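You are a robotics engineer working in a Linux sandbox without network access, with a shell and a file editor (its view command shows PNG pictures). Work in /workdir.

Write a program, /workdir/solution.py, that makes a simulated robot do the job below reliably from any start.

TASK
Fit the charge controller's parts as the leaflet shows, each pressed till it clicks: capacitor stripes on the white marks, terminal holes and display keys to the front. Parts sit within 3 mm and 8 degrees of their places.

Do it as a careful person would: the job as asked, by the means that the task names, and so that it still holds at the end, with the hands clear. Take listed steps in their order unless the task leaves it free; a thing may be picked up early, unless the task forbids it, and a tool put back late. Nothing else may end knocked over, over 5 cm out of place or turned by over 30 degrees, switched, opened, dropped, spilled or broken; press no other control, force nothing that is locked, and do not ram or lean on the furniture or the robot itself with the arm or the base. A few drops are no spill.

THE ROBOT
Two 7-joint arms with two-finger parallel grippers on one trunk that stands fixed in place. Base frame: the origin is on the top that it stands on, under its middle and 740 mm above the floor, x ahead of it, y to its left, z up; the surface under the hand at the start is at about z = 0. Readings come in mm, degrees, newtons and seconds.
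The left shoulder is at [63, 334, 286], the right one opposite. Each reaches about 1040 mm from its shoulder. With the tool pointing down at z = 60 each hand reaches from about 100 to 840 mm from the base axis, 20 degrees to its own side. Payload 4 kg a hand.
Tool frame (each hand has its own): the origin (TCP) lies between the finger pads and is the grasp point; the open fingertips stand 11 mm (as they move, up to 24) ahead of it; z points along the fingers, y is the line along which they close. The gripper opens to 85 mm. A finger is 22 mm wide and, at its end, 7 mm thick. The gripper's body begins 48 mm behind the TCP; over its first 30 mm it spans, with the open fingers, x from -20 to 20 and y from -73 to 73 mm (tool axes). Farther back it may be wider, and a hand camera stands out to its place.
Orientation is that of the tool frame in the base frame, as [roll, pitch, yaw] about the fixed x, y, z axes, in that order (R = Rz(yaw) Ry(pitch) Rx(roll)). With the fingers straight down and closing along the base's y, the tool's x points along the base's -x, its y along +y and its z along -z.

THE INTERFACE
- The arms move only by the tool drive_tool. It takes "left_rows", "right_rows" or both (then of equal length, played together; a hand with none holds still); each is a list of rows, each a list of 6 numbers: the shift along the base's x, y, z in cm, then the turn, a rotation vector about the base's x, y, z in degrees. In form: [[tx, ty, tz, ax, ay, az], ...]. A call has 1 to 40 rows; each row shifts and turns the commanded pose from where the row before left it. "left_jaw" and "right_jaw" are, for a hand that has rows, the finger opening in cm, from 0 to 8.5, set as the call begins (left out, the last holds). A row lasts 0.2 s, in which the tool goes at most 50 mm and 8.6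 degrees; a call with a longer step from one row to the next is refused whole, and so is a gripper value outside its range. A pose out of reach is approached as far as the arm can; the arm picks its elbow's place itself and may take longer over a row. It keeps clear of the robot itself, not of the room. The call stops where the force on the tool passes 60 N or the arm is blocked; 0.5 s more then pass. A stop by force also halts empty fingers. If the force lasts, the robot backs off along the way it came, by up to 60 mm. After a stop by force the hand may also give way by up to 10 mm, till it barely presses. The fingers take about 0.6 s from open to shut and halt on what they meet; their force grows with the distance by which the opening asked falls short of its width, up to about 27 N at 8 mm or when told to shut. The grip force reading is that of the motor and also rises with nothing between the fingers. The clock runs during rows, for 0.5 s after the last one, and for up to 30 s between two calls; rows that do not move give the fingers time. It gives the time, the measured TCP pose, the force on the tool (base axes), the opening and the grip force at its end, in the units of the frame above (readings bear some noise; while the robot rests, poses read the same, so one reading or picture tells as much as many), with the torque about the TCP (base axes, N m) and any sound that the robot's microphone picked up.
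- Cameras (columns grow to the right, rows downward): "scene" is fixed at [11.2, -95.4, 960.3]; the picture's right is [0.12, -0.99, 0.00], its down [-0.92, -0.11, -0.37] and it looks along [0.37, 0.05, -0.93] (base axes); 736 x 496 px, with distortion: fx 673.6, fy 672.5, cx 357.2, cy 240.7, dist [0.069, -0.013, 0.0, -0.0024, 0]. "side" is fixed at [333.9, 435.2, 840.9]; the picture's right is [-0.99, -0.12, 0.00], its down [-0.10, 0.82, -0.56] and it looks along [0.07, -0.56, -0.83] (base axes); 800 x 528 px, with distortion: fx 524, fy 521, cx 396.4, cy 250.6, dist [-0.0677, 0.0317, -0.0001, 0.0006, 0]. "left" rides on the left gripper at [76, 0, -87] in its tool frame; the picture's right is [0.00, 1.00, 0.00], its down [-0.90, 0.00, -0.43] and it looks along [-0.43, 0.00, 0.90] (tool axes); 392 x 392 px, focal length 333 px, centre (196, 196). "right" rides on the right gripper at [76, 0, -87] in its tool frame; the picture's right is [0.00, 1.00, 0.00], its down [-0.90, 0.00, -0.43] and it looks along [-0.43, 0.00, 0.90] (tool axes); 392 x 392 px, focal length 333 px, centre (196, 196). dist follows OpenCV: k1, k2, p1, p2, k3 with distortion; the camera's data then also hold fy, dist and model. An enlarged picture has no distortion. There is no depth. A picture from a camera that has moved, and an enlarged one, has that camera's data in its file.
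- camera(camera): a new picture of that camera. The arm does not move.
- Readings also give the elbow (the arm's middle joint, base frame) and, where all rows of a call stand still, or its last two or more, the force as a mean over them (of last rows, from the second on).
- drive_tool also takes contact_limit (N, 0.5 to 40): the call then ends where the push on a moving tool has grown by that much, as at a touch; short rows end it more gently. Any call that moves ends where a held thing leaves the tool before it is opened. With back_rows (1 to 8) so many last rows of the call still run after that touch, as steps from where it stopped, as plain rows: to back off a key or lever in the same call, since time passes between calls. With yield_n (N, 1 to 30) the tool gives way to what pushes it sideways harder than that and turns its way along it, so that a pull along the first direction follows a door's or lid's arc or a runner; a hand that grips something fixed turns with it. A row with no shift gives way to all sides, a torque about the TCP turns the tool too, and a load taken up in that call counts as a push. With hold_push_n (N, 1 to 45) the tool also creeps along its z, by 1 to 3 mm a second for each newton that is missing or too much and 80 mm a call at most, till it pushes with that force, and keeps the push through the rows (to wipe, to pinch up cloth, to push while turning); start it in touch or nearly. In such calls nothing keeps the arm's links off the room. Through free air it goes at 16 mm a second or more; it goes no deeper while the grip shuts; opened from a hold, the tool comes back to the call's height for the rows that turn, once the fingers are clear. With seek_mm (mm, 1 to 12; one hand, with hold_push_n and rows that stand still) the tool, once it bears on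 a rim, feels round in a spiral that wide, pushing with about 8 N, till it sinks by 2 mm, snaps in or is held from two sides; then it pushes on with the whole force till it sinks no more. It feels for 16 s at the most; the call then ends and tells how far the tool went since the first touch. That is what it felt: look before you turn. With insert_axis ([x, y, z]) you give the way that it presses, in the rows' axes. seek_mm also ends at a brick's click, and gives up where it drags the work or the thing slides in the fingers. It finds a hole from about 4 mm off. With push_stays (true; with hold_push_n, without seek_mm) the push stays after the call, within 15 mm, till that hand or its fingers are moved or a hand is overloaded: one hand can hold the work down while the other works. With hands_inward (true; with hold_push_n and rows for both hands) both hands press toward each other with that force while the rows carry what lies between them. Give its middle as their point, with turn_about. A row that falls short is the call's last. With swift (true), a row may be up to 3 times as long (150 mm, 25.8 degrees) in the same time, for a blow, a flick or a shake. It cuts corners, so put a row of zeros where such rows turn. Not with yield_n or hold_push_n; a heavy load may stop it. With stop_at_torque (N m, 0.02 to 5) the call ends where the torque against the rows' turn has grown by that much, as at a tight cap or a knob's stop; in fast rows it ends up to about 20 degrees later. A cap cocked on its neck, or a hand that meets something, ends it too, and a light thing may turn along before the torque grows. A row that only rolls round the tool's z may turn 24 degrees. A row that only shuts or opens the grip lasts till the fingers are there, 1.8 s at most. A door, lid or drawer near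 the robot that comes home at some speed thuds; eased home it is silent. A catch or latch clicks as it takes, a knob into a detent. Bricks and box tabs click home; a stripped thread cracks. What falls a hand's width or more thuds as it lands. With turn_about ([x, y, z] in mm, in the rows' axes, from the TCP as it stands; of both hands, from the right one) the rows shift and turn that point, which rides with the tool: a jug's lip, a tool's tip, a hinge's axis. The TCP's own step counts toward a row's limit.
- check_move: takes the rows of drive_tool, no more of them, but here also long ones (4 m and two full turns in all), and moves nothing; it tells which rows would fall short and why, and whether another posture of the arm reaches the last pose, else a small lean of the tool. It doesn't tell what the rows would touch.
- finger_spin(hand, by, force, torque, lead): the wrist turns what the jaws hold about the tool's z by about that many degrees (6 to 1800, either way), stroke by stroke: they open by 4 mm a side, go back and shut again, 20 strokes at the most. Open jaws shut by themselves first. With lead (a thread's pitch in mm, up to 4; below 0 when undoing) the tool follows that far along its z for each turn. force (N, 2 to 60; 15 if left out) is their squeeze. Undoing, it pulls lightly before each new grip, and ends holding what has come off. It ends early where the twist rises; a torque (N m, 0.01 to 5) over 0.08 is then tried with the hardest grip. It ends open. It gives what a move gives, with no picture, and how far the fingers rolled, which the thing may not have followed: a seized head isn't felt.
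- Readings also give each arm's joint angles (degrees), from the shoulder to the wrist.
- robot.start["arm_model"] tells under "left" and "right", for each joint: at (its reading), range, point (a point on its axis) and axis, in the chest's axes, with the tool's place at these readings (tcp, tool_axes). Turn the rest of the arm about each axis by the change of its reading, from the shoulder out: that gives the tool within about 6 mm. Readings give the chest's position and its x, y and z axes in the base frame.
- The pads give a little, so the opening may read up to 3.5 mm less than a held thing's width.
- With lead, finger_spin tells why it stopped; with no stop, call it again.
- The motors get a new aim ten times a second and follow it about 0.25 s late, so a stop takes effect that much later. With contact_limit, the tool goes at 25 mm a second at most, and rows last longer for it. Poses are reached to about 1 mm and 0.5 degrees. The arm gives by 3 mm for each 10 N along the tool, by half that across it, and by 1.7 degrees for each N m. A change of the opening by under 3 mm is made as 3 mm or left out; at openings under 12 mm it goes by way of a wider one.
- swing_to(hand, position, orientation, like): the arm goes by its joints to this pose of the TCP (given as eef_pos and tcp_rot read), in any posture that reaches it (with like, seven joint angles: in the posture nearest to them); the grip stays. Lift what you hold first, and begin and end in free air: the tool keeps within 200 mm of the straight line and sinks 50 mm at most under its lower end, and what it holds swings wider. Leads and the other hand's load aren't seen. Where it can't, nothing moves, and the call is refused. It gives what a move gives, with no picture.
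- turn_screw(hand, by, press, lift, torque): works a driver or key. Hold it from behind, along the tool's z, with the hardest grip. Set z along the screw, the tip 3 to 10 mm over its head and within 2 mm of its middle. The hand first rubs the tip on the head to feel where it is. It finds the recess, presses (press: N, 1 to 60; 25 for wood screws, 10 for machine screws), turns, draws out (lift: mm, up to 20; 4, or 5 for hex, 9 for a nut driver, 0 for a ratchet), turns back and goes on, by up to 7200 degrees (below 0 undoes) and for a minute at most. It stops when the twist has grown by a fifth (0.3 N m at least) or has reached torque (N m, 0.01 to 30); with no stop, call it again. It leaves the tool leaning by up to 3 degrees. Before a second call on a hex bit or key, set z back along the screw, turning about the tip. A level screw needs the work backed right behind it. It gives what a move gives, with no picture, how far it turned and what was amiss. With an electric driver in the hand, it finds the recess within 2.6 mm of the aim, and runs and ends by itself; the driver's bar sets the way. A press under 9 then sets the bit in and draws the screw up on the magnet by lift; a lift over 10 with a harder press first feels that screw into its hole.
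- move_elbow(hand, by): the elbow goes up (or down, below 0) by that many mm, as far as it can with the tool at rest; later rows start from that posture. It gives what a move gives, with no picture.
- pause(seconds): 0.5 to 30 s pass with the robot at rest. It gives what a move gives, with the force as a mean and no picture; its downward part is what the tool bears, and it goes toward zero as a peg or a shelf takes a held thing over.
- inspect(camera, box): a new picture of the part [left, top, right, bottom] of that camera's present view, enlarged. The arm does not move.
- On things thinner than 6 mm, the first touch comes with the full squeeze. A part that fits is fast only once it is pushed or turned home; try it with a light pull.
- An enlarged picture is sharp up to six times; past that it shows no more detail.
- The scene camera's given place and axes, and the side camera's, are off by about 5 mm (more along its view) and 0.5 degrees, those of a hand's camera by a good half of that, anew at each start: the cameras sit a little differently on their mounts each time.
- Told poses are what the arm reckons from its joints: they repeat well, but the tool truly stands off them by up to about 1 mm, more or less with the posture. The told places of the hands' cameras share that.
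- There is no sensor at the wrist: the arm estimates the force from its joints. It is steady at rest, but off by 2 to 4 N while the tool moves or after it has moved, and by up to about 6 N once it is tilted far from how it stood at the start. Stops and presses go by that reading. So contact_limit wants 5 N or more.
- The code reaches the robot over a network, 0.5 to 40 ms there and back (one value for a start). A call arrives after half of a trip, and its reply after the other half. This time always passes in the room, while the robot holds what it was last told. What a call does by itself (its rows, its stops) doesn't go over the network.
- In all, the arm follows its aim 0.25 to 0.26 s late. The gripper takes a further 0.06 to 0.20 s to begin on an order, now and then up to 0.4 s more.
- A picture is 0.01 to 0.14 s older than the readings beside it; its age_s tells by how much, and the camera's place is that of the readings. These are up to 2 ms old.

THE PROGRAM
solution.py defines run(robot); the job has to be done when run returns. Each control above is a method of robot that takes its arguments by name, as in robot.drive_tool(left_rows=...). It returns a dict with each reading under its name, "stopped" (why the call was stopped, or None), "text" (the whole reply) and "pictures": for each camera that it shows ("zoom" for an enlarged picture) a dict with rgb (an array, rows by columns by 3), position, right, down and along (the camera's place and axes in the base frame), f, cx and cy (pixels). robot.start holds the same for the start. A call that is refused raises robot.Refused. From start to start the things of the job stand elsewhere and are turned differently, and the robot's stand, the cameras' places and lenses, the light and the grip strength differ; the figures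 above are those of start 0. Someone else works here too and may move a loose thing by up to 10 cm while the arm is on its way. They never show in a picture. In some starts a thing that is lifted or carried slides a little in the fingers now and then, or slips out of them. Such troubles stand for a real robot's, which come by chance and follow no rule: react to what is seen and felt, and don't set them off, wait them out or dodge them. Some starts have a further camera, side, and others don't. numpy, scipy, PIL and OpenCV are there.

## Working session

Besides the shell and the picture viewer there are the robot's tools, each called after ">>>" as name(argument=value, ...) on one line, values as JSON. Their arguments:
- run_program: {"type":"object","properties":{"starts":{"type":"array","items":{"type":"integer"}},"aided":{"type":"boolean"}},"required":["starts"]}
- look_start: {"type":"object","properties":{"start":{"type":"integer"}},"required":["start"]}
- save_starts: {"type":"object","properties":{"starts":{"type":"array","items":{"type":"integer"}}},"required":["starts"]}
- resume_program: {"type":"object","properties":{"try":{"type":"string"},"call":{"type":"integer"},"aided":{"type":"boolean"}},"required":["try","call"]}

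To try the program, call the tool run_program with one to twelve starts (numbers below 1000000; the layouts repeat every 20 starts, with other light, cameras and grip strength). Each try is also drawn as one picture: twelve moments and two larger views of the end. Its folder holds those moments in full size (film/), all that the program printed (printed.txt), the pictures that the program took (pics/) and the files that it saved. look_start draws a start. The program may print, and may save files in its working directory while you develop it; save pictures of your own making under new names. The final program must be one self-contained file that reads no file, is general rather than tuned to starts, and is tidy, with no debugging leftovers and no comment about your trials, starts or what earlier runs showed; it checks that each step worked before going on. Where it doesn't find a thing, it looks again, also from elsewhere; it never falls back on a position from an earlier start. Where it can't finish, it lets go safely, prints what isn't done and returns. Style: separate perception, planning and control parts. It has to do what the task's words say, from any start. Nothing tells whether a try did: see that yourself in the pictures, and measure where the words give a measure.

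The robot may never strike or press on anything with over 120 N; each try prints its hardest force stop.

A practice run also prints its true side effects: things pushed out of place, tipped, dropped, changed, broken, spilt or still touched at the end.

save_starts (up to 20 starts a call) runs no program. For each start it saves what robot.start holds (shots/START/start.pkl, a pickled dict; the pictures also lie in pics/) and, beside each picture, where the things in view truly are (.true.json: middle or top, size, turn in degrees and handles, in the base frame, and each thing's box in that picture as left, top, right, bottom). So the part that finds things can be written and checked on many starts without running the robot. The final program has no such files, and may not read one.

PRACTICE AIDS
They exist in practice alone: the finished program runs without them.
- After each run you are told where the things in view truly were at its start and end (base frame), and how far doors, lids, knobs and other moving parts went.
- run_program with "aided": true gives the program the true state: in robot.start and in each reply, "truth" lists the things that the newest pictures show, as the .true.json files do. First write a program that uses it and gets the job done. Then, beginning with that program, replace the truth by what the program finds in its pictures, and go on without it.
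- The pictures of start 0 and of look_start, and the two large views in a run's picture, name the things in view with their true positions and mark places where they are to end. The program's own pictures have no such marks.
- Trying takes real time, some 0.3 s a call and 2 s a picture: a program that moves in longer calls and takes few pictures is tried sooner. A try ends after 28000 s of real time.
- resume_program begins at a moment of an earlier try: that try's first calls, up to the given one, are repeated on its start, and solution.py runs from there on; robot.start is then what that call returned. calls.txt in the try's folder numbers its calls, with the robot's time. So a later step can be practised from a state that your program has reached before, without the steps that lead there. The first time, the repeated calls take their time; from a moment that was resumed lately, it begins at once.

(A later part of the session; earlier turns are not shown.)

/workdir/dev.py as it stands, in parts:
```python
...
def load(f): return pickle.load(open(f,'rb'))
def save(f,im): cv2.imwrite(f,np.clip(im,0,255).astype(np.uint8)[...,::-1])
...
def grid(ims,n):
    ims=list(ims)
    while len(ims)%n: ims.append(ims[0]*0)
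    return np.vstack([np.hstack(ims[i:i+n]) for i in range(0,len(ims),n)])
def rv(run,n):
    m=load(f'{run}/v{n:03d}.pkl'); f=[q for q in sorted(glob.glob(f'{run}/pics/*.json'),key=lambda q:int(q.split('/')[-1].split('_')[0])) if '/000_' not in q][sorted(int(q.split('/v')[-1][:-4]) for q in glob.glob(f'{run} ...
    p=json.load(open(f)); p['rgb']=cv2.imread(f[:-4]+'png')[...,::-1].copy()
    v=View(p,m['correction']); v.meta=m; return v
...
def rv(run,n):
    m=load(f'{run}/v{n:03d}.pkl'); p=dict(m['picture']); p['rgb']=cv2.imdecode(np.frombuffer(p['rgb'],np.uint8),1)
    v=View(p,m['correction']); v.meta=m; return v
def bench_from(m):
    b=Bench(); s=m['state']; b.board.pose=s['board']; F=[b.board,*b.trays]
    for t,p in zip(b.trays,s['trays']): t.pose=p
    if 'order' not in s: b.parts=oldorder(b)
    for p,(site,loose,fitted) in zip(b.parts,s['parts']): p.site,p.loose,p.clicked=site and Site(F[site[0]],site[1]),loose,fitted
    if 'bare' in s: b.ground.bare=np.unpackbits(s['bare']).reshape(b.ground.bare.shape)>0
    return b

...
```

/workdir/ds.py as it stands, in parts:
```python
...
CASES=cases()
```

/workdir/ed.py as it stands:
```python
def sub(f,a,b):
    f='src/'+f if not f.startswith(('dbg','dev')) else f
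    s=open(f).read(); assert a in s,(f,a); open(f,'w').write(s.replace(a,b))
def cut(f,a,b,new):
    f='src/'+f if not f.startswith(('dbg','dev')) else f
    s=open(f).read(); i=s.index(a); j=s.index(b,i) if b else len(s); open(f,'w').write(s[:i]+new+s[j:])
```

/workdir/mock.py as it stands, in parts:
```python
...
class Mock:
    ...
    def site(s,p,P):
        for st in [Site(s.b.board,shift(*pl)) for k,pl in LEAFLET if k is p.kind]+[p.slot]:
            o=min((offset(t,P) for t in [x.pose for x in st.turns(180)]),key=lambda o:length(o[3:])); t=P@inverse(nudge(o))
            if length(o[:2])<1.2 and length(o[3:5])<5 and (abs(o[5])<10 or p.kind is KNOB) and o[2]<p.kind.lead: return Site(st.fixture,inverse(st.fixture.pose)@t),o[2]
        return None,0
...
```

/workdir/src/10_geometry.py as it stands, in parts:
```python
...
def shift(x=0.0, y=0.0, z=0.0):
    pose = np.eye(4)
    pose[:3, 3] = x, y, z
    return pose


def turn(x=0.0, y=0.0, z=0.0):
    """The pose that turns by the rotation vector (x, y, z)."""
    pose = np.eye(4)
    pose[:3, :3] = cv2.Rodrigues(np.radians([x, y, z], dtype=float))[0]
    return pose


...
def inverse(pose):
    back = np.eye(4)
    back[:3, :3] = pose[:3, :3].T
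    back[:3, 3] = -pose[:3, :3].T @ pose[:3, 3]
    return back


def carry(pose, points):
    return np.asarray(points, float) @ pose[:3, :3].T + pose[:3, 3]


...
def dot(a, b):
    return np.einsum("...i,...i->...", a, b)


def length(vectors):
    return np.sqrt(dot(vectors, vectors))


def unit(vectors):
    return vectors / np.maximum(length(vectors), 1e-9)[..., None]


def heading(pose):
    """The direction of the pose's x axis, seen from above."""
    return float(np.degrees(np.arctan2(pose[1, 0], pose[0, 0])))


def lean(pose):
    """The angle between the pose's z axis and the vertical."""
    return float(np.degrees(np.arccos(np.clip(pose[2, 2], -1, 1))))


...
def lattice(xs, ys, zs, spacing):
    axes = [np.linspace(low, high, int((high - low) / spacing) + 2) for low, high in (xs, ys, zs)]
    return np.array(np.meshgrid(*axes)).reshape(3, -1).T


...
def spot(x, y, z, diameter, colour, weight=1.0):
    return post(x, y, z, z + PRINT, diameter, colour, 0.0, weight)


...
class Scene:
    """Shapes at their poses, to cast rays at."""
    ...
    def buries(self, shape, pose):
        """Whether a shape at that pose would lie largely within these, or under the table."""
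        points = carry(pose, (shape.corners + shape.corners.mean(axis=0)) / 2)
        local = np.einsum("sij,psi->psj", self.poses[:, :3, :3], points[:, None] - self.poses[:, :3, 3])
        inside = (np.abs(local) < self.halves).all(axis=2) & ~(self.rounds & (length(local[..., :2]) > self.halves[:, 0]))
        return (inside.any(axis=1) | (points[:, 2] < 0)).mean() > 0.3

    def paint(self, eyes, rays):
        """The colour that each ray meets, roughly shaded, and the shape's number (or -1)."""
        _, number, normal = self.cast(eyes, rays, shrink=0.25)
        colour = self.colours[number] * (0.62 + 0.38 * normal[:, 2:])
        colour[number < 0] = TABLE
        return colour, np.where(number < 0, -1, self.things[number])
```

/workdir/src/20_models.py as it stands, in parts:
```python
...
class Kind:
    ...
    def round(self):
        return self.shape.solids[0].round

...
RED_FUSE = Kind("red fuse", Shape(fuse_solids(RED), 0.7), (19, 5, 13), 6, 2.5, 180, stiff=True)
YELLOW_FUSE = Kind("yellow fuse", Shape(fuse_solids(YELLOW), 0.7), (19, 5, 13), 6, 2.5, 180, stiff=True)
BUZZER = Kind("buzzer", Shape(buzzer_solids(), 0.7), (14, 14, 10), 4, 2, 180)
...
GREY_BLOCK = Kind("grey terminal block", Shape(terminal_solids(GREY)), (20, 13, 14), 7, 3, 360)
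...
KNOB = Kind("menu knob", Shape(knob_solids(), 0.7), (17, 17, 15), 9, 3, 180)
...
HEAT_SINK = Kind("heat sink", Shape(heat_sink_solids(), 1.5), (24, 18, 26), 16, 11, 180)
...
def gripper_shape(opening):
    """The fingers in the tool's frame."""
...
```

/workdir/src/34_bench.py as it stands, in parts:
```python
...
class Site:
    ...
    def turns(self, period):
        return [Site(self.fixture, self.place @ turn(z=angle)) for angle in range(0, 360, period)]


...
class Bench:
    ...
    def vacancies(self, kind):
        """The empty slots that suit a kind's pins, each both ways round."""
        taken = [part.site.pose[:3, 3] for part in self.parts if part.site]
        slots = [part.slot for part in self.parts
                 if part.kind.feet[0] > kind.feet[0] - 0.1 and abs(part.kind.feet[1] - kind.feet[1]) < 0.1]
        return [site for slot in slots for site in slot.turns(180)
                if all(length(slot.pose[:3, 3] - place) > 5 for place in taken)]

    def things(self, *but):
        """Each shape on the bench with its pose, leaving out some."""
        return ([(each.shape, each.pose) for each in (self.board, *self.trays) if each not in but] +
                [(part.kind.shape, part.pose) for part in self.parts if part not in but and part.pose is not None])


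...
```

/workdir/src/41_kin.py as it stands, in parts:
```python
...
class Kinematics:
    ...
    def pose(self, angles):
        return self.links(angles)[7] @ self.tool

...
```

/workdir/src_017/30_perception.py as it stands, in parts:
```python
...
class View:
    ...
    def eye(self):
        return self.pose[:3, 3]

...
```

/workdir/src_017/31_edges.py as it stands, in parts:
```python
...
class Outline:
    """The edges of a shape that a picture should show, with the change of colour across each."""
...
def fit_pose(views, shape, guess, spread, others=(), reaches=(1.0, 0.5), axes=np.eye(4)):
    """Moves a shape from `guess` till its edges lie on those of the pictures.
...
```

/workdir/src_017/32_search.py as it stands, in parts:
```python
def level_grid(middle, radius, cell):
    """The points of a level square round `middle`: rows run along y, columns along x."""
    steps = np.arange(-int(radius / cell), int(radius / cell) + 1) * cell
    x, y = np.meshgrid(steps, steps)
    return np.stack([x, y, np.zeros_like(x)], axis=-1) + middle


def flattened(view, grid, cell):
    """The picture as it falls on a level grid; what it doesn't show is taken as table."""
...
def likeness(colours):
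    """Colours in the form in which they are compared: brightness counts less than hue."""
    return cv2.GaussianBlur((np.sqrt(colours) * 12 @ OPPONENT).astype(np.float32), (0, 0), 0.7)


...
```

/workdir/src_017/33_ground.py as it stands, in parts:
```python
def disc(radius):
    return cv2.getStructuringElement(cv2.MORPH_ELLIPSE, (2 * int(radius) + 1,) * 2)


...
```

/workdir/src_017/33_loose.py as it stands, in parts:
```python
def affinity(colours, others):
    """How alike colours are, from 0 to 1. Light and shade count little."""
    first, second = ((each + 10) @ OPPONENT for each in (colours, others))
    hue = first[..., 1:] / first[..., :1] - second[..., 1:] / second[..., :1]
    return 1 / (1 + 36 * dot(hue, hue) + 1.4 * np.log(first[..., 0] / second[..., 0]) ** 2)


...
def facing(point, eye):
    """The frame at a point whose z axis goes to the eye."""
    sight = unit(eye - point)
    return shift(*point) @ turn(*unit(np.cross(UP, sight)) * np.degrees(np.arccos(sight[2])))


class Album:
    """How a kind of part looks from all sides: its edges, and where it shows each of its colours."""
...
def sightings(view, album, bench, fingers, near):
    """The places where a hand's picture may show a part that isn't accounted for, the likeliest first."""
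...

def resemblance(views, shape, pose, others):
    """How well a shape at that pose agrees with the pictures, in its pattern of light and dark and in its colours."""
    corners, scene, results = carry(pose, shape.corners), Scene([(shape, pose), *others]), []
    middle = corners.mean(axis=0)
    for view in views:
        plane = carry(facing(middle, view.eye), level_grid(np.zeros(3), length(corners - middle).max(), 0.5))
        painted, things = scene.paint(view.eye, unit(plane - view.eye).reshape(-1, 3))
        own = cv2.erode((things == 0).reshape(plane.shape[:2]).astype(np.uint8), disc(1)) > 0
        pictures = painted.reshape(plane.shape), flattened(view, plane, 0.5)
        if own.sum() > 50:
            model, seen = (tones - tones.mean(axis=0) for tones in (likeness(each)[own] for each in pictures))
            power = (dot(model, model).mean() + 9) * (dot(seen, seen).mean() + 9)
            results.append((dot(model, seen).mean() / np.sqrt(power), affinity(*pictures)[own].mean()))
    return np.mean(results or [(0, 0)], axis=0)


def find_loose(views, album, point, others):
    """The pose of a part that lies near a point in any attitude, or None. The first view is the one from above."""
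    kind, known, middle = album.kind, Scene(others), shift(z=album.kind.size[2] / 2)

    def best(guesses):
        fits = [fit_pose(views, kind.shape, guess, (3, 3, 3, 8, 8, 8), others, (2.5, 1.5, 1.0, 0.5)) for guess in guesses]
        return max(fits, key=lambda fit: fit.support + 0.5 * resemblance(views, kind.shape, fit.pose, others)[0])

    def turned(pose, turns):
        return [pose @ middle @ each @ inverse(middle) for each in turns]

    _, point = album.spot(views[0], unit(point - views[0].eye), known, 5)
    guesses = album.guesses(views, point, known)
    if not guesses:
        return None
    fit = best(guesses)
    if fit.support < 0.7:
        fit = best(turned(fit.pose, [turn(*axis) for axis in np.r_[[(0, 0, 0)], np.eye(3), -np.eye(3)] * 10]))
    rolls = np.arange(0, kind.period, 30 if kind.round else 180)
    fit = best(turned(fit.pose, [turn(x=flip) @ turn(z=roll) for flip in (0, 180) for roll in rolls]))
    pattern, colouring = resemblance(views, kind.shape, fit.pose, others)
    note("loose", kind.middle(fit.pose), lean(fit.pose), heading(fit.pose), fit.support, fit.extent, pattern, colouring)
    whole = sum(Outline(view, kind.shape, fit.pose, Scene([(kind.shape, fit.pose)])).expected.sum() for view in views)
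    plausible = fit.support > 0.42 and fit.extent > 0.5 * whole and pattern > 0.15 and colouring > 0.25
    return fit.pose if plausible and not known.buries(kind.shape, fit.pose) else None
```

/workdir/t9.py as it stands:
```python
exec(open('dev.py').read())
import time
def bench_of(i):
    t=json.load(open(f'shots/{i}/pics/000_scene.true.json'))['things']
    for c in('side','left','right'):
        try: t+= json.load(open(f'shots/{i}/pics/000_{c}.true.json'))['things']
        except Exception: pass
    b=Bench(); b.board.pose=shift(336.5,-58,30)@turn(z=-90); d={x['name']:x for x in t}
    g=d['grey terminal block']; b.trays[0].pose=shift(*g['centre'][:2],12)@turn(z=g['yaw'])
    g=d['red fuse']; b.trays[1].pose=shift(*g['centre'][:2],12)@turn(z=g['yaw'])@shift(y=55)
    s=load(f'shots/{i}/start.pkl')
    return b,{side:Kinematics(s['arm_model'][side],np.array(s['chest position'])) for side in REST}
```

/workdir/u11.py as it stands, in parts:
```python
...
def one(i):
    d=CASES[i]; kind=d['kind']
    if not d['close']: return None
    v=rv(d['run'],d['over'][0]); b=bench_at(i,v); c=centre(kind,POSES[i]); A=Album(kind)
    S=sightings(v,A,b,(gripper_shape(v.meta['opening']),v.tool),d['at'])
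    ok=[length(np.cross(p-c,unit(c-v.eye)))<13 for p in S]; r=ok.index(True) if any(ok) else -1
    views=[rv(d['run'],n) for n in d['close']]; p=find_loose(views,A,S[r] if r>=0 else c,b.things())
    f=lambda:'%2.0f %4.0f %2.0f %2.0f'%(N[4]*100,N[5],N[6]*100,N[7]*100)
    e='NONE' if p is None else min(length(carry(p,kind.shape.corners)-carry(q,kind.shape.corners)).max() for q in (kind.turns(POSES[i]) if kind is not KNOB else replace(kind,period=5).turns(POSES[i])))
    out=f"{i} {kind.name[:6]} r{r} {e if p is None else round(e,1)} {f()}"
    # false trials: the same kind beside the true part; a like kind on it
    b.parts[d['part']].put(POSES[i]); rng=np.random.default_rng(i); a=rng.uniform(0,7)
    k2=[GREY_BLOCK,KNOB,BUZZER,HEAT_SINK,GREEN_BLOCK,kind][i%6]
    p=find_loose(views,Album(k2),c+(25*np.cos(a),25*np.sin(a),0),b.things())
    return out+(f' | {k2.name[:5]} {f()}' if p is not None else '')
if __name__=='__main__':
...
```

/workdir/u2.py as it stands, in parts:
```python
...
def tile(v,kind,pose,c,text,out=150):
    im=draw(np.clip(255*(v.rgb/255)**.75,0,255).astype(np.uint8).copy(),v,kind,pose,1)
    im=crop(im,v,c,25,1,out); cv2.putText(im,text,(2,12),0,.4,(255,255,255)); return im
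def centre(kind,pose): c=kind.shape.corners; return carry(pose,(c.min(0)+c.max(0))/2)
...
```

View /workdir/pics/a.png

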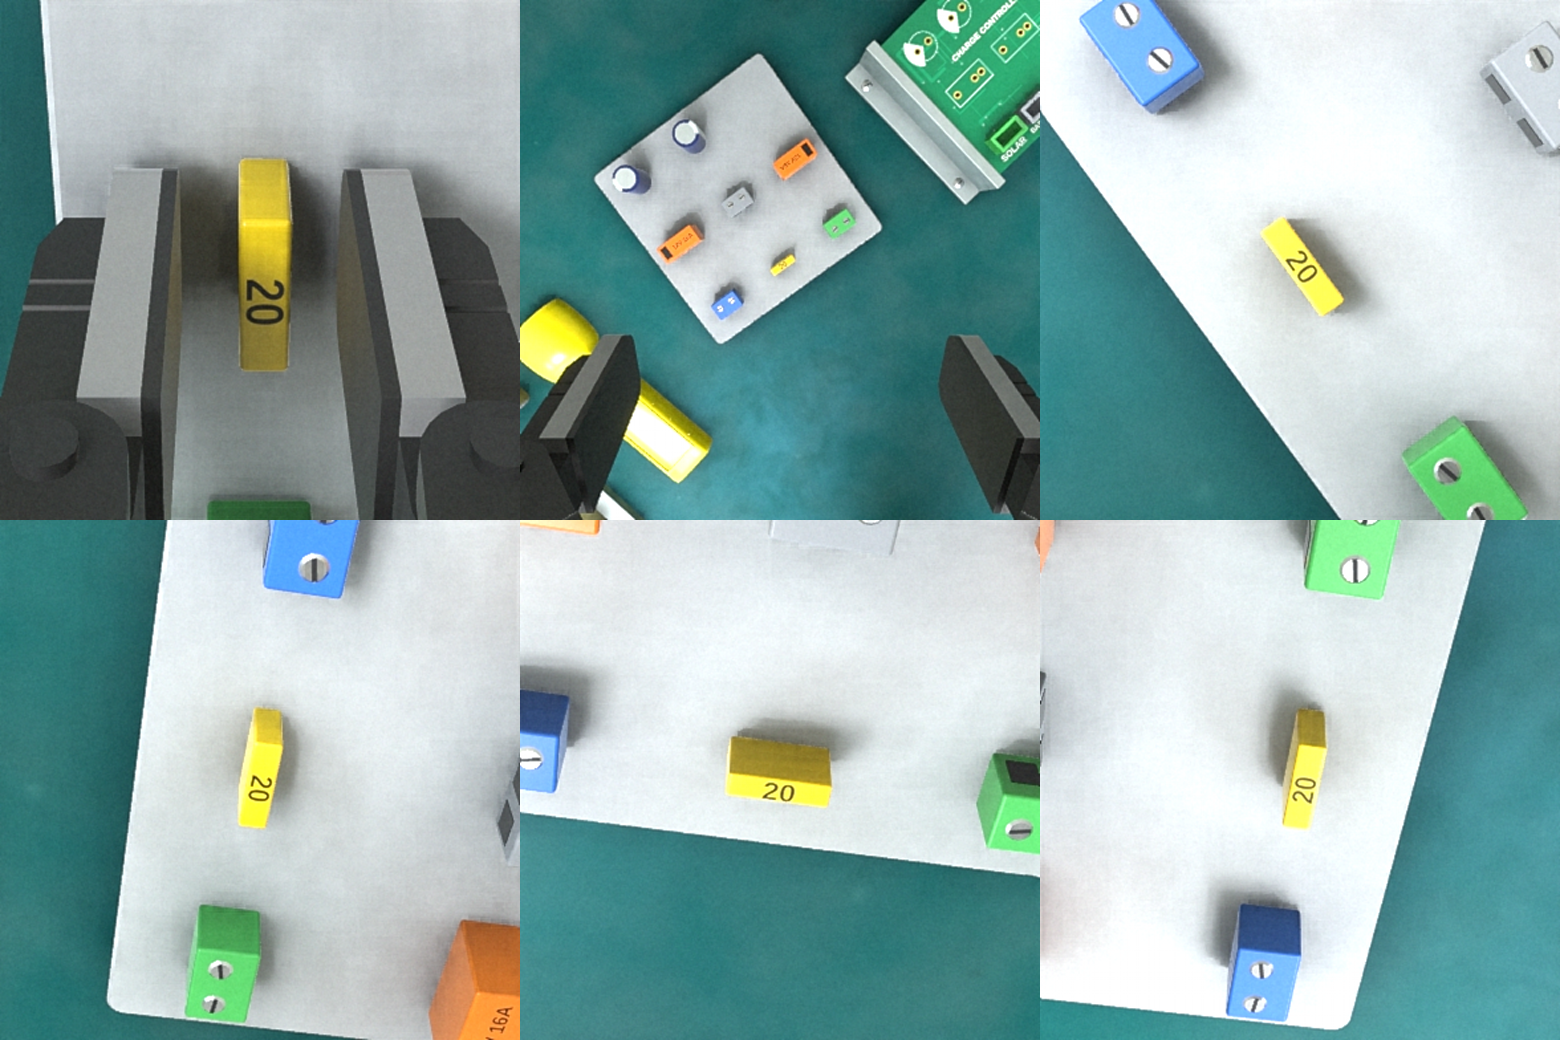

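```bash
cd /workdir && cat u2.py ds.py | head -80; cat ed.py; cat x4.py; cat mock.py | head -150
```

```text
from ds import *
def setup(d):
    views=[rv(d['run'],n) for n in d['close']]; m=views[0].meta; b=bench_from(m); return views,b
def draw(im,v,kind,pose,k,col=(255,0,255)):
    p,_,idx,_=kind.shape.outline(carry(inverse(pose),v.eye)); w=carry(pose,p); dep=length(w-v.eye)
    ok=Scene([(kind.shape,pose)]).cast(v.eye,unit(w-v.eye),.5)[0]>dep-.5
    for q in (v.project(w[ok])+.5)*k-.5: cv2.circle(im,tuple(np.round(q*16).astype(int)),14,col,-1,cv2.LINE_AA,4)
    return im
def tile(v,kind,pose,c,text,out=150):
    im=draw(np.clip(255*(v.rgb/255)**.75,0,255).astype(np.uint8).copy(),v,kind,pose,1)
    im=crop(im,v,c,25,1,out); cv2.putText(im,text,(2,12),0,.4,(255,255,255)); return im
def centre(kind,pose): c=kind.shape.corners; return carry(pose,(c.min(0)+c.max(0))/2)
if __name__=='__main__':
    ims=[]; albums={}; rng=np.random.default_rng(0)
    for i in sorted(map(int,sys.argv[1:]),key=lambda i:CASES[i]['kind'].name):
        d=CASES[i]; kind=d['kind']; views,b=setup(d); c=np.array(d['truth']['centre'],float); t=time.time()
        if kind not in albums: albums={kind:Album(kind.shape,200)}
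        t1=time.time(); g=albums[kind].guesses(views,c+rng.uniform(-1,1,3)*(4,4,7),Scene(b.things()),4)
        print(i,kind.name[:8],d['truth']['tilt'],f'{t1-t:.1f} {time.time()-t1:.1f}s',' | '.join(f"{s:.0f} {lean(p):.0f} {length(centre(kind,p)-c):.1f}" for p,s in g))
        ims+=[tile(v,kind,g[0][0],c,str(i)) for v in views[:2]]
    save('/tmp/a.png',grid(ims,10))
from dev import *
import time
def cases(pattern='runs/016_*'):
    out=[]
    for run in sorted(glob.glob(pattern)):
        for d in load(run+'/data.pkl'):
            d['run']=run; d['kind']=oldorder(Bench())[d['part']].kind; out.append(d)
    return out
CASES=cases()
def sub(f,a,b):
    f='src/'+f if not f.startswith(('dbg','dev')) else f
    s=open(f).read(); assert a in s,(f,a); open(f,'w').write(s.replace(a,b))
def cut(f,a,b,new):
    f='src/'+f if not f.startswith(('dbg','dev')) else f
    s=open(f).read(); i=s.index(a); j=s.index(b,i) if b else len(s); open(f,'w').write(s[:i]+new+s[j:])
from dev import *
import time
from multiprocessing import Pool
from ds import CASES
POSES=load('poses016.pkl')
def world(i):
    d=CASES[i]; v=rv(d['run'],d['close'][0]); b=bench_from(v.meta); s=load(f"shots/{int(d['run'][-2:])%20}/start.pkl")
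    K={k:Kinematics(s['arm_model'][k],np.array(s['chest position'])) for k in REST}
    part=b.parts[d['part']]; part.site,part.loose=None,POSES[i]
    b.parts=[next(p for p in b.parts if p.kind is k and tuple(p.seat.place[:3,3])==pl) for k,pl in LEAFLET]
    for p in b.parts:
        if p is part: return b,K,part
        p.site=p.seat
def pitch(t): return np.degrees(np.arctan2(t[2,0],-t[2,2]))
def chain(b,K,part):
    out=f"{part.kind.name[:6]} t{lean(part.pose):.0f} z{part.kind.middle(part.pose)[2]:.0f}:"; t=time.time()
    for step in range(7):
        P=Planner(b,part,K); plan,st=P.next_move(); fx=st and st.fixture
        if plan is None: out+=' NONE'; break
        s=max(P.strain(plan.side,part.pose@plan.grasp.tool),P.strain(plan.side,plan.goal@inverse(plan.grasp.held)))
        out+=f" {pitch(part.pose@plan.grasp.tool):.0f}>{pitch(plan.goal@inverse(plan.grasp.held)):.0f}"+('B' if fx is b.board else 'S' if fx else 'T')+('!' if s>12 else '')
        if fx is b.board: break
        if fx: part.site=st
        else: part.site,part.loose=None,shift(*part.kind.middle(plan.goal)[:2])@toppled(part.kind,plan.goal)
    else: out+=' LOOP'
    return out+f' {time.time()-t:.0f}s'
def one(i):
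    if POSES[i] is None: return None
    return f'{i} '+chain(*world(i))
if __name__=='__main__':
    cv2.setNumThreads(1)
    ids=list(map(int,sys.argv[1:])) or range(96)
    with Pool(2) as P:
      for k,r in enumerate(filter(None,P.imap(one,ids,1))): print(f"{r:46}",end="\n" if k%3==2 else "",flush=True)
import os,sys
exec(open('/workdir/t9.py').read())
def painted_board():
    out=[]
    for s in BOARD.solids:
        if not s.stroke: out.append(s); continue
        x,y,z=s.pose[:3,3]; a,b=s.half[:2]
        if s.round and a>3: out+=[spot(x,y,.0,2*a+.7,WHITE),spot(x,y,.03,2*a-.7,LACQUER)]
        elif not s.round: out+=[patch(x+i*a,y,0,.7,2*b,WHITE) for i in(1,-1)]+[patch(x,y+i*b,0,2*a,.7,WHITE) for i in(1,-1)]
    return Shape(out)
PB=painted_board()
def _put(s,pose): s.site,s.loose=None,pose
Part.put=_put
class Mock:
    class Refused(Exception): pass
    def __init__(s,i,drop=None,done=0):
        s.start=load(f'/workdir/shots/{i}/start.pkl'); s.b,s.K=bench_of(i) if os.chdir('/workdir') is None else 0
        s.T={k:View(s.start['pictures'][k]).tool for k in REST}; s.bias={k:s.T[k][:3,3]-s.start[k+'_eef_pos'] for k in REST}
        s.q={k:np.array(s.start[k+'_joint angles']) for k in REST}; s.op={k:85. for k in REST}; s.hold={}; s.t=0; s.drop=drop or {}; s.heard=None
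    def reply(s,stopped=None):
        for k,(p,h) in s.hold.items(): p.put(s.T[k]@h)
        r=dict(stopped=stopped,clock=s.t,text='',pictures={},heard=s.heard); s.heard=None; s.t+=1
        for k in REST: r.update({k+'_eef_pos':np.round(s.T[k][:3,3]-s.bias[k],1).tolist(),k+'_tcp_rot':np.round(Rotation.from_matrix(s.T[k][:3,:3]).as_euler('xyz',degrees=True),2).tolist(),k+'_opening':s.op[k],k+'_joint angles':s.q[k].tolist(),k+'_force':[0,0,0],k+'_gripper_force':0,k+'_elbow':[0,0,0]})
        return r
    def swing_to(s,hand,position,orientation,like):
        s.T[hand]=shift(*position+s.bias[hand]); s.T[hand][:3,:3]=Rotation.from_euler('xyz',orientation,degrees=True).as_matrix(); s.q[hand]=np.array(like)
        if hand in s.hold and s.hold[hand][0].kind.name in s.drop:
            p,_=s.hold.pop(hand); p.put(s.drop.pop(p.kind.name)); s.op[hand]=0.; return s.reply('left')
        return s.reply()
    def site(s,p,P):
        for st in [Site(s.b.board,shift(*pl)) for k,pl in LEAFLET if k is p.kind]+[p.slot]:
            o=min((offset(t,P) for t in [x.pose for x in st.turns(180)]),key=lambda o:length(o[3:])); t=P@inverse(nudge(o))
            if length(o[:2])<1.2 and length(o[3:5])<5 and (abs(o[5])<10 or p.kind is KNOB) and o[2]<p.kind.lead: return Site(st.fixture,inverse(st.fixture.pose)@t),o[2]
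        return None,0
    def drive_tool(s,**o):
        k='left' if 'left_rows' in o else 'right'; jaw=o.get(k+'_jaw')
        if jaw is not None:
            jaw*=10
            if k in s.hold and jaw>s.op[k]:
                p,h=s.hold.pop(k); P=s.T[k]@h; st,_=s.site(p,P)
                if st: p.site=st
                else:
                    Q=attitudes(p.kind,P)[0]; Q[:3,3]=P[:3,3]; Q[2,3]-=carry(Q,p.kind.shape.corners)[:,2].min(); p.put(Q); print('  mock: laid at',Q[:3,3],lean(Q),'from z',carry(P,p.kind.shape.corners)[:,2].min())
            if k not in s.hold:
                for p in s.b.parts:
                    c=carry(inverse(s.T[k])@p.pose,np.concatenate(p.kind.shape.hulls[:1] if p.kind is not DISPLAY else p.kind.shape.hulls[1:2]) if p.kind not in(CHOKE,HEAT_SINK) else p.kind.shape.corners[(18 if p.kind is CHOKE else 0):])
                    if c[:,0].min()<11 and c[:,0].max()>-11 and c[:,2].min()<24 and np.abs(c[:,1]).max()<s.op[k]/2+1 and jaw<np.ptp(c[:,1]) and not p.clicked:
                        s.hold[k]=p,squeezed(p.kind,inverse(s.T[k])@p.pose); jaw=min(p.kind.size,key=lambda w:abs(w-np.ptp(c[:,1]))); break
                s.op[k]=float(jaw)
        for r in o[k+'_rows']:
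            T=turn(*r[3:])@s.T[k]; T[:3,3]=s.T[k][:3,3]+np.array(r[:3])*10; s.T[k]=T
            if k in s.hold and o.get('contact_limit') and r[2]<0:
                p,h=s.hold[k]; st,z=s.site(p,T@h)
                if st and z<1: s.T[k]=shift(z=1-z)@T; return s.reply('touch')
                c=carry(T@h,p.kind.shape.corners); gap=Relief(s.b,p).clearance(c)
                if not st and gap<0 and (gap<-3 or c[:,2].min()<5): return s.reply('touch')
        if k in s.hold and o.get('hold_push_n',0)>17:
            p,h=s.hold[k]; st,z=s.site(p,s.T[k]@h)
            if st and st.fixture is s.b.board and z>.5: s.T[k]=shift(z=-z)@s.T[k]; s.heard='snap'; p.clicked=True
        elif o.get('hold_push_n',0)>17:
            for p in s.b.parts:
                if p.site and not p.fitted and p.site.fixture is s.b.board and length((p.pose[:3,3]-s.T[k][:3,3])[:2])<6: s.heard='snap'; p.clicked=True
        return s.reply()
    def camera(s,camera): return s.inspect(camera,None)
    def inspect(s,camera,box):
        p=dict(s.start['pictures'][camera]); h,w=p['rgb'].shape[:2]
        if camera in REST:
            C=s.T[camera]@CAMERA_MOUNT; p.update(position=C[:3,3],right=C[:3,0],down=C[:3,1],along=C[:3,2])
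        if box: z=w/(box[2]-box[0]); p.update(f=p['f']*z,cx=(p['cx']-box[0])*z,cy=(p['cy']-box[1])*z)
        v=View(p); th=[(PB if a is BOARD else a,b) for a,b in s.b.things()]+([(gripper_shape(s.op[camera]),s.T[camera])] if camera in REST else [])
        px=np.stack(np.meshgrid(np.arange(w),np.arange(h)),-1).astype(float); im=np.zeros((h,w,3)); ends=[v.project(carry(b,a.corners)) for a,b in th]
        for y in range(0,h,98):
            for x in range(0,w,98):
                near=[t for t,e in zip(th,ends) if (e.max(0)>(x-9,y-9)).all() and (e.min(0)<(x+107,y+107)).all()] or th[1:2]; q=px[y:y+98,x:x+98]
                im[y:y+98,x:x+98]=Scene(near).paint(v.eye,v.rays(q).reshape(-1,3))[0].reshape(q.shape[:2]+(3,))
        p['rgb']=np.clip(cv2.GaussianBlur(im,(0,0),.7)+np.random.randn(h,w,3)*1.5,0,255).astype(np.uint8)
        r=s.reply(); r['pictures']={camera:p}; return r
exec(open('/workdir/dbg.py').read())
if __name__=='__main__':
    D={}
    for a in sys.argv[2:]:
        import pickle; j,name=a.split(':'); D[next(k.name for k,_ in LEAFLET if k.name.startswith(name))]=pickle.load(open('poses016.pkl','rb'))[int(j)]
    m=Mock(int(sys.argv[1]),D); os.makedirs('/workdir/runs/mock',exist_ok=True); os.chdir('/workdir/runs/mock'); LOG=open('log.txt','w'); run(m)
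    print([p.kind.name for p in m.b.parts if not p.fitted])
```

```bash
cd /workdir && export OMP_NUM_THREADS=1 OPENBLAS_NUM_THREADS=1 && cp -r src src_019 && python - <<'E'
from ed import *
sub('10_geometry.py','''        """Whether a shape at that pose would lie largely within these, or under the table."""
        points = carry(pose, (shape.corners + shape.corners.mean(axis=0)) / 2)
''','''        """Whether the body of a shape at that pose would lie largely within these, or under the table."""
        body = shape.corners[shape.corners[:, 2] > -0.1]
        points = carry(pose, lattice(*zip(*(0.6 * end + 0.4 * shape.centre for end in (body.min(0), body.max(0)))), 4))
''')
cut('33_loose.py','def resemblance',None,'''def resemblance(views, shape, pose, others):
    """How well a shape at that pose agrees with the pictures.

    Gives the agreement of its pattern of light and dark, that of its colours,
    and that of the colours which would be there without it.
    """
    corners, scenes, results = carry(pose, shape.corners), (Scene([(shape, pose), *others]), Scene(others)), []
    middle = corners.mean(axis=0)
    for view in views:
        plane = carry(facing(middle, view.eye), level_grid(np.zeros(3), length(corners - middle).max(), 0.5))
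        (painted, things), (bare, _) = (scene.paint(view.eye, unit(plane - view.eye).reshape(-1, 3)) for scene in scenes)
        own = cv2.erode((things == 0).reshape(plane.shape[:2]).astype(np.uint8), disc(1)) > 0
        picture, painted, bare = flattened(view, plane, 0.5), painted.reshape(plane.shape), bare.reshape(plane.shape)
        if own.sum() > 50:
            model, seen = (tones - tones.mean(axis=0) for tones in (likeness(each)[own] for each in (painted, picture)))
            power = (dot(model, model).mean() + 9) * (dot(seen, seen).mean() + 9)
            results.append((dot(model, seen).mean() / np.sqrt(power),
                            *(affinity(each, picture)[own].mean() for each in (painted, bare))))
    return np.mean(results or [(0, 0, 0)], axis=0)


def find_loose(views, album, point, others, sites):
    """The fit of a part that lies near a point in any attitude, or stands in one of the sites there; or None.

    The first view is the one from above.
    """
    kind, known, middle = album.kind, Scene(others), shift(z=album.kind.size[2] / 2)

    def best(guesses):
        fits = [fit_pose(views, kind.shape, guess, (3, 3, 3, 8, 8, 8), others, (2.5, 1.5, 1.0, 0.5)) for guess in guesses]
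        return max(fits, key=lambda fit: fit.support + 0.5 * resemblance(views, kind.shape, fit.pose, others)[0] -
                   known.buries(kind.shape, fit.pose))

    def turned(pose, turns):
        return [pose @ middle @ each @ inverse(middle) for each in turns]

    _, point = album.spot(views[0], unit(point - views[0].eye), known, 5)
    guesses = album.guesses(views, point, known)
    guesses += [site.pose for site in sites if length((site.pose[:3, 3] - point)[:2]) < 15]
    if not guesses:
        return None
    fit = best(guesses)
    if fit.support < 0.7:
        fit = best(turned(fit.pose, [turn(*axis) for axis in np.r_[[(0, 0, 0)], np.eye(3), -np.eye(3)] * 10]))
    rolls = np.arange(0, kind.period, 30 if kind.round else 180)
    fit = best(turned(fit.pose, [turn(x=flip) @ turn(z=roll) for flip in (0, 180) for roll in rolls]))
    pattern, colouring, usual = resemblance(views, kind.shape, fit.pose, others)
    whole = sum(Outline(view, kind.shape, fit.pose, Scene([(kind.shape, fit.pose)])).expected.sum() for view in views)
    note("loose", kind.middle(fit.pose), lean(fit.pose), heading(fit.pose), fit.support, fit.extent / whole, pattern, colouring, usual)
    plausible = fit.support > 0.42 and fit.extent > 0.5 * whole and pattern > 0.15 and colouring > 0.25
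    return fit if plausible and not known.buries(kind.shape, fit.pose) else None
''')
E
cat > y1.py <<'E'
from u2 import *
from multiprocessing import Pool
POSES=load('poses016.pkl'); N=[]
def note(*a): N[:]=a
import dev; dev.note=note
def put(p,pose): p.site,p.loose=None,pose
def bench_at(i,v):
    b=bench_from(v.meta)
    for j in range(i):
        if CASES[j]['run']==CASES[i]['run'] and POSES[j] is not None: put(b.parts[CASES[j]['part']],POSES[j])
    return b
def one(i):
    d=CASES[i]; kind=d['kind']
    if not d['close'] or POSES[i] is None: return None
    v=rv(d['run'],d['over'][0]); b=bench_at(i,v); c=centre(kind,POSES[i]); A=Album(kind); part=b.parts[d['part']]
    S=sightings(v,A,b,(gripper_shape(v.meta['opening']),v.tool),d['at'])
    ok=[length(np.cross(p-c,unit(c-v.eye)))<13 for p in S]; r=ok.index(True) if any(ok) else -1
    views=[rv(d['run'],n) for n in d['close']]; p=find_loose(views,A,S[r] if r>=0 else c,b.things(),part.seat.turns(kind.period)+b.vacancies(kind))
    f=lambda:'%2.0f %2.0f %2.0f %2.0f %2.0f'%tuple(100*x for x in N[4:9])
    e='NONE' if p is None else min(length(carry(p.pose,kind.shape.corners)-carry(POSES[i]@turn(z=a),kind.shape.corners)).max() for a in range(0,360,kind.period if kind is not KNOB else 5))
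    out=f"{i} {kind.name[:6]} r{r} {e if p is None else round(e,1)} {f()}"
    put(part,POSES[i]); rng=np.random.default_rng(i); a=rng.uniform(0,7)
    k2=[GREY_BLOCK,KNOB,BUZZER,HEAT_SINK,YELLOW_FUSE,RED_FUSE][i%6]
    p=find_loose(views,Album(k2),c+(0,0,5),b.things(),[])
    return out+(f' | {k2.name[:5]} {f()}' if p is not None else '')
if __name__=='__main__':
    cv2.setNumThreads(1)
    ids=list(map(int,sys.argv[1:])) or range(96)
    with Pool(2) as P: R=[r for r in P.map(one,ids,1) if r]
    for k,r in enumerate(R): print(f'{r:56}',end='\n' if k%3==2 else '')
E
cat > y2.py <<'E'
from dev import *
def note(*a): print(*a)
import dev; dev.note=note
run=sys.argv[1]; name=sys.argv[2]; ns=list(map(int,sys.argv[3].split(','))); pt=np.array(list(map(float,sys.argv[4].split(','))))
views=[rv(run,n) for n in ns]; b=bench_from(views[0].meta); part=next(p for p in b.parts if p.kind.name.startswith(name) and p.pose is None)
for sites in ([],part.seat.turns(part.kind.period)+b.vacancies(part.kind)):
    f=find_loose(views,Album(part.kind),pt,b.things(),sites); print(f is not None)
E
python y2.py runs/019_start66 yellow 77,79,81,83 340.3,191,22; grep -n "inspect\|loose" runs/019_start66/log.txt | tail -5 | cut -c1-60
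```

```text
loose [339.62 191.39  17.82] 3.1634827570672925 81.57182050279593 0.731265055893691 0.9248302183780372 0.6607125923037529 0.33754989142685066 0.053279191695234186
True
loose [339.62 191.39  17.82] 3.1622027660896515 -98.4227576494909 0.73270774275973 0.924845788691731 0.6607113108038902 0.337601791668635 0.05326564464812784
True
253:   #203 inspect left aim-cam [-0.5   0.09 -0.02 -0.02 -0
255:   #205 inspect left aim-cam [-0.05  0.2   0.07  0.06  0
257:   #207 inspect left aim-cam [-0.31  0.15 -0.24 -0.03 -0
259:   #209 inspect left aim-cam [-0.45 -0.04  0.12 -0.04  0
260:loose [385.92 128.27  31.18] 91.55 81.57 0.49 369.93 0.6
```

```bash
cd /workdir && export OMP_NUM_THREADS=1 OPENBLAS_NUM_THREADS=1 && python y2.py runs/019_start66 yellow 203,205,207,209 395,123,18; timeout 570 python y1.py $(seq 0 47)
```

```text
loose [395.65 125.94  19.84] 79.86747101097423 18.827613630982825 0.15773546515915296 0.6030282041074624 0.22284053017695746 0.1620731896336732 0.6793167809706969
False
loose [395.65 125.94  19.84] 79.86747101097423 18.827613630982825 0.15773546515915296 0.6030282041074624 0.22284053017695746 0.1620731896336732 0.6793167809706969
False
0 red fu r0 0.0 75 107 82 46 11                         1 green  r0 0.3 72 96 51 70  8                          2 blue t r0 0.2 86 100 83 73 13                         
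3 ring c r-1 0.0 76 100 83 41  3                        4 heat s r0 0.0 76 88 56 56 11                          5 heat s r0 0.1 63 96 41 82  8                          
6 capaci r0 0.5 83 96 70 56 27                          7 capaci r0 0.2 81 93 57 63 19                          8 capaci r0 0.0 70 81 89 58 10                          
9 red fu r0 0.1 73 100 87 63 15                         10 buzzer r0 0.1 58 95 71 69 17                         11 grey t r1 0.1 74 100 57 78 10                        
12 blue t r0 0.1 87 100 84 70 14                        13 ring c r0 0.3 72 99 78 44  8                         14 capaci r0 0.4 59 100 68 50 10                        
16 yellow r0 0.0 74 100 88 62  3                        17 green  r0 0.2 75 100 63 72  8                        18 grey t r3 0.2 74 96 63 71 76                         
19 menu k r0 0.1 81 96 65 92 86                         20 relay r0 NONE 39 87  9 56  5                         21 heat s r0 0.0 85 100 39 53  9                        
22 heat s r0 0.0 75 89 47 78 16                         23 capaci r0 0.1 66 100 63 69 10                        24 yellow r0 0.1 66 98 92 77 15                         
25 green  r0 0.1 68 97 79 69 34                         26 blue t r0 0.0 81 100 82 67  9                        27 relay r0 0.1 82 93 73 53  5                          
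28 relay r-1 NONE 58 71 -1 62 27                        29 ring c r-1 0.2 86 93 82 51 14                        30 heat s r0 0.0 77 100 67 62  9                        
31 capaci r0 0.1 69 100 87 81 10                        32 capaci r0 0.3 69 93 45 66  9                         33 buzzer r0 0.3 81 100 63 73 27                        
34 displa r0 0.0 84 100 70 76 10                        35 green  r0 0.2 80 100 79 65 15                        36 blue t r0 0.0 90 100 78 57  8                        
37 relay r0 0.1 82 100 74 65  4                         38 capaci r0 0.1 62 97 87 75 12                         39 capaci r0 3.9 83 101 31 55 25                        
40 capaci r0 0.9 73 90 58 68 10                         41 red fu r0 0.2 75 76 93 65 15                         42 yellow r0 0.0 75 102 83 31  3                        
43 buzzer r0 0.5 53 94 69 75 29                         44 displa r0 0.0 87 100 90 73 32                        45 grey t r0 0.3 75 96 65 80 11                         
46 menu k r0 0.3 72 93 53 72 80                         47 relay r0 0.1 81 100 76 58  3                         
```

```bash
cd /workdir && export OMP_NUM_THREADS=1 OPENBLAS_NUM_THREADS=1 && timeout 575 python y1.py $(seq 48 95)
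```

```text
48 ring c r0 0.1 90 98 84 44 22                         49 heat s r0 0.3 76 89 26 83 30                         50 heat s r0 0.1 56 93 62 70 19                         
51 capaci r0 0.1 69 100 32 52 10                        52 capaci r0 0.1 81 92 66 64 26                         53 red fu r0 0.1 79 82 92 67  2                         
54 buzzer r0 0.8 69 98 62 79 10                         55 displa r0 0.1 78 100 88 72 13                        56 grey t r5 0.1 75 100 52 80 80                        
57 menu k r0 0.3 87 100 69 87  7                        58 relay r0 0.0 94 94 81 62  3                          59 relay r0 0.0 94 97 87 70  2                          
60 ring c r0 0.3 59 98 70 44  4                         61 heat s r0 0.4 76 88 38 86 29                         62 heat s r3 33.4 86 100 43 64 10                       
63 capaci r0 0.0 72 100 95 65  8                        64 yellow r0 0.0 90 100 94 76  3                        65 buzzer r0 0.1 71 100 73 73 10                        
66 green  r0 0.5 70 100 61 67  9                        67 grey t r0 0.1 46 95 63 86 14                         68 menu k r0 0.4 66 100 73 91  8                        
69 relay r0 0.1 83 100 77 83  4                         70 heat s r0 0.0 74 95 58 63 16                         71 capaci r0 0.2 63 97 71 75 10                         
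72 capaci r0 0.1 56 97 52 65 10                         73 red fu r0 0.5 75 81 93 65 16                         74 buzzer r0 1.4 70 81 55 61 10                         
75 displa r0 0.1 82 97 65 70 12                         76 grey t r1 0.1 87 99 48 78 48                         77 blue t r0 0.1 82 100 81 67 10                        
78 menu k r0 0.1 79 100 70 87  7                        79 relay r0 0.1 84 100 86 66  1                         80 ring c r0 0.0 66 96 82 46  8                         
81 heat s r0 0.1 66 88 27 84 22                         82 heat s r0 0.0 86 86 23 86 19                         83 capaci r0 0.4 67 95 37 54 11                         
84 red fu r0 0.0 87 99 75 58  1                         85 yellow r0 0.0 82 81 89 55  3                         86 buzzer r0 0.2 67 96 62 65 10                         
87 displa r0 0.0 72 92 92 75 13                         88 green  r0 0.0 76 95 79 66 28                         89 blue t r0 0.1 76 99 86 58  5                         
90 menu k r0 0.1 87 93 66 79 83                         91 relay r0 0.1 86 92 75 49 10                          92 ring c r0 0.1 66 92 82 45  7                         
93 capaci r0 0.1 82 100 92 67  9                        94 capaci r0 0.1 69 100 93 66  9                        95 capaci r0 0.2 72 100 72 62 10                        
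```

```bash
cd /workdir && export OMP_NUM_THREADS=1 OPENBLAS_NUM_THREADS=1 && cat > y3.py <<'E'
from u2 import *
POSES=load('poses016.pkl'); ims=[]
for i in map(int,sys.argv[1:]):
    d=CASES[i]; kind=d['kind']; views=[rv(d['run'],n) for n in d['close']]; print(i,d['truth'],len(views),kind.middle(POSES[i]),lean(POSES[i]))
    ims+=[tile(v,kind,POSES[i],centre(kind,POSES[i]),str(i),260) for v in (views*2)[:4]]
save('pics/a.png',grid(ims,4))
E
python y3.py 20 28 39 62 | cut -c1-250
```

```text
20 {'name': 'relay', 'centre': [314.0, 92.0, 7.0], 'size': [29.0, 13.0, 26.0], 'yaw': 86.0, 'tilt': 90, 'foot_top_z': [0.0, 13.0]} 4 [312.78  90.7    6.06] 89.94007781424838
28 {'name': 'relay', 'centre': [339.0, 80.0, 19.0], 'size': [29.0, 13.0, 26.0], 'yaw': 88.0, 'tilt': 147, 'foot_top_z': [0.0, 38.0]} 4 [340.69  82.04  16.52] 146.6711656981221
39 {'name': 'capacitor', 'centre': [392.0, 144.0, 21.0], 'size': [18.0, 18.0, 34.0], 'yaw': 105.0, 'tilt': 90, 'foot_top_z': [12.0, 31.0]} 4 [391.25 142.38  21.04] 90.29543227511408
62 {'name': 'heat sink', 'centre': [476.0, -336.0, 9.0], 'size': [24.0, 18.0, 26.0], 'yaw': -102.0, 'tilt': 90, 'foot_top_z': [0.0, 18.0]} 4 [ 476.49 -336.46    7.97] 90.64425151568514
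```

View /workdir/pics/a.png

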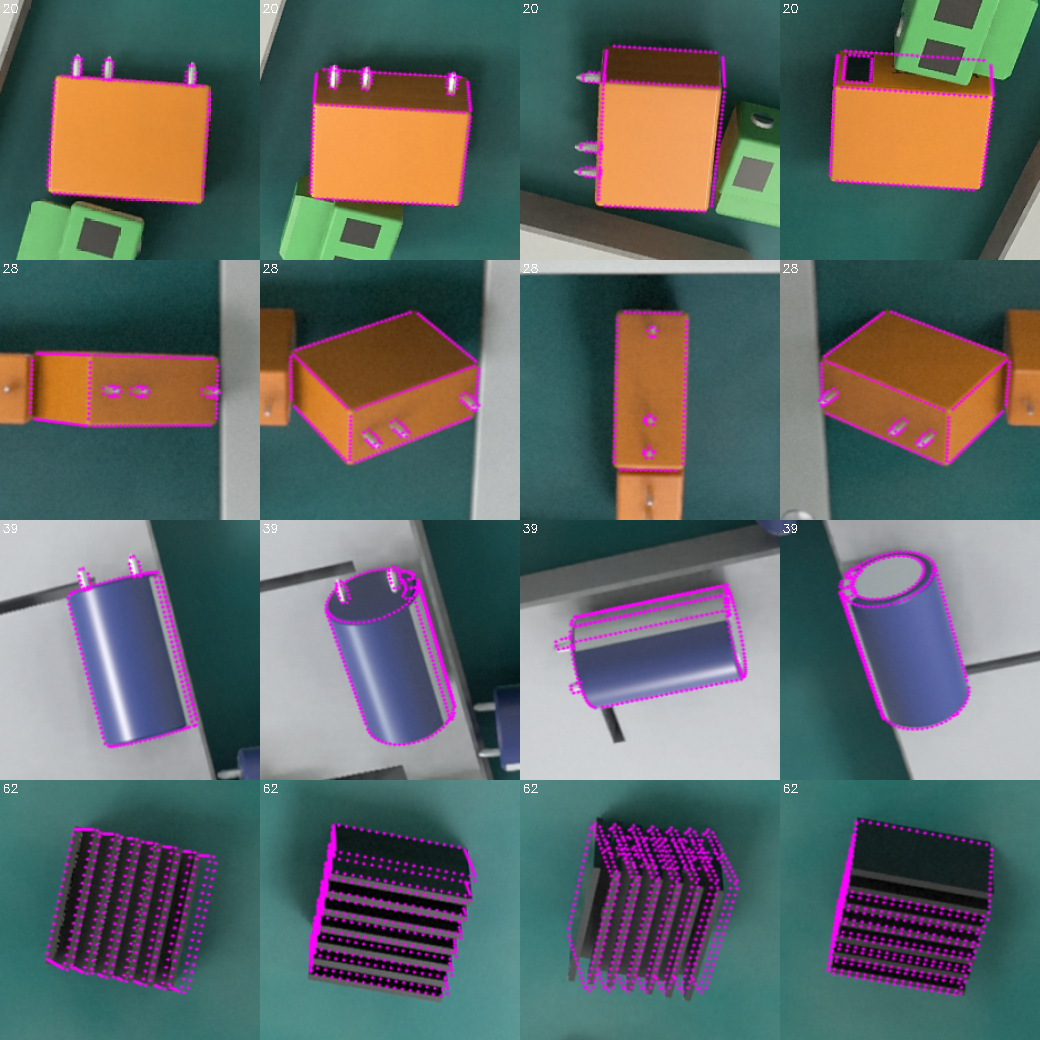

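```bash
cd /workdir && export OMP_NUM_THREADS=1 OPENBLAS_NUM_THREADS=1 && cat > y4.py <<'E'
from y1 import *
for i in map(int,sys.argv[1:]):
    d=CASES[i]; kind=d['kind']
    v=rv(d['run'],d['over'][0]); b=bench_at(i,v); c=centre(kind,POSES[i]); A=Album(kind); part=b.parts[d['part']]
    S=sightings(v,A,b,(gripper_shape(v.meta['opening']),v.tool),d['at'])
    ok=[length(np.cross(p-c,unit(c-v.eye)))<13 for p in S]; r=ok.index(True) if any(ok) else -1
    views=[rv(d['run'],n) for n in d['close']]; pt=S[r] if r>=0 else c; known=Scene(b.things())
    _,p2=A.spot(views[0],unit(pt-views[0].eye),known,5)
    print(i,c,pt,p2,'true buried',known.buries(kind.shape,POSES[i]))
    for g in A.guesses(views,p2,known,6):
        f=fit_pose(views, kind.shape, g, (3, 3, 3, 8, 8, 8), b.things(), (2.5, 1.5, 1.0, 0.5))
        print('  ',centre(kind,g),round(lean(g)),round(heading(g)),'->',centre(kind,f.pose),round(lean(f.pose)),round(heading(f.pose)),round(f.support,2),resemblance(views,kind.shape,f.pose,b.things()),known.buries(kind.shape,f.pose))
E
python y4.py 20 28
```

```text
20 [314.77  90.56   6.06] [316.34  88.98  11.53] [315.1   90.27   9.97] true buried True
   [317.28  91.    12.47] 178 -90 -> [317.41  90.49  12.86] 178 -92 0.28 [0.13 0.57 0.1 ] False
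   [312.92  91.     7.97] 89 70 -> [310.99  90.87   6.24] 90 85 0.58 [0.7  0.68 0.02] True
28 [340.65  80.95  18.2 ] [340.65  80.95  18.2 ] [341.22  80.96  37.76] true buried True
   [340.49  80.23  23.76] 68 -86 -> [340.74  81.63  20.24] 57 -91 0.58 [-0.01  0.62  0.27] False
   [343.4   81.69  23.76] 157 -81 -> [343.37  80.85  21.98] 162 -79 0.26 [0.14 0.5  0.22] True
   [340.49  83.14  25.26] 67 -94 -> [340.96  82.56  23.57] 62 -93 0.28 [0.08 0.53 0.32] True
   [340.49  81.69  23.76] 23 -89 -> [340.51  82.07  21.7 ] 19 -91 0.25 [0.04 0.56 0.29] True
   [343.4   81.69  23.76] 159 90 -> [341.37  83.17  21.68] 172 89 0.26 [0.29 0.57 0.21] True
   [343.4   81.69  23.76] 136 88 -> [342.6   80.75  23.33] 142 86 0.2 [0.23 0.48 0.29] False
```

```bash
cd /workdir && export OMP_NUM_THREADS=1 OPENBLAS_NUM_THREADS=1 && cat > y5.py <<'E'
from y1 import *
for i in map(int,sys.argv[1:]):
    d=CASES[i]; kind=d['kind']
    v=rv(d['run'],d['over'][0]); b=bench_at(i,v)
    for n,t in enumerate(b.things()):
        if Scene([t]).buries(kind.shape,POSES[i]): print(i,n,t[1][:3,3],len(t[0].solids))
    print(d['part'],[(CASES[j]['part'],CASES[j]['kind'].name,j) for j in range(i) if CASES[j]['run']==d['run']])
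E
python y5.py 20 28
```

```text
20 9 [309.84  97.86  10.26] 6
4 [(6, 'yellow fuse', 16), (7, 'green terminal block', 17), (3, 'grey terminal block', 18), (15, 'menu knob', 19)]
28 5 [338.43  57.89  20.49] 5
4 [(6, 'yellow fuse', 24), (7, 'green terminal block', 25), (5, 'blue terminal block', 26), (2, 'relay', 27)]
```

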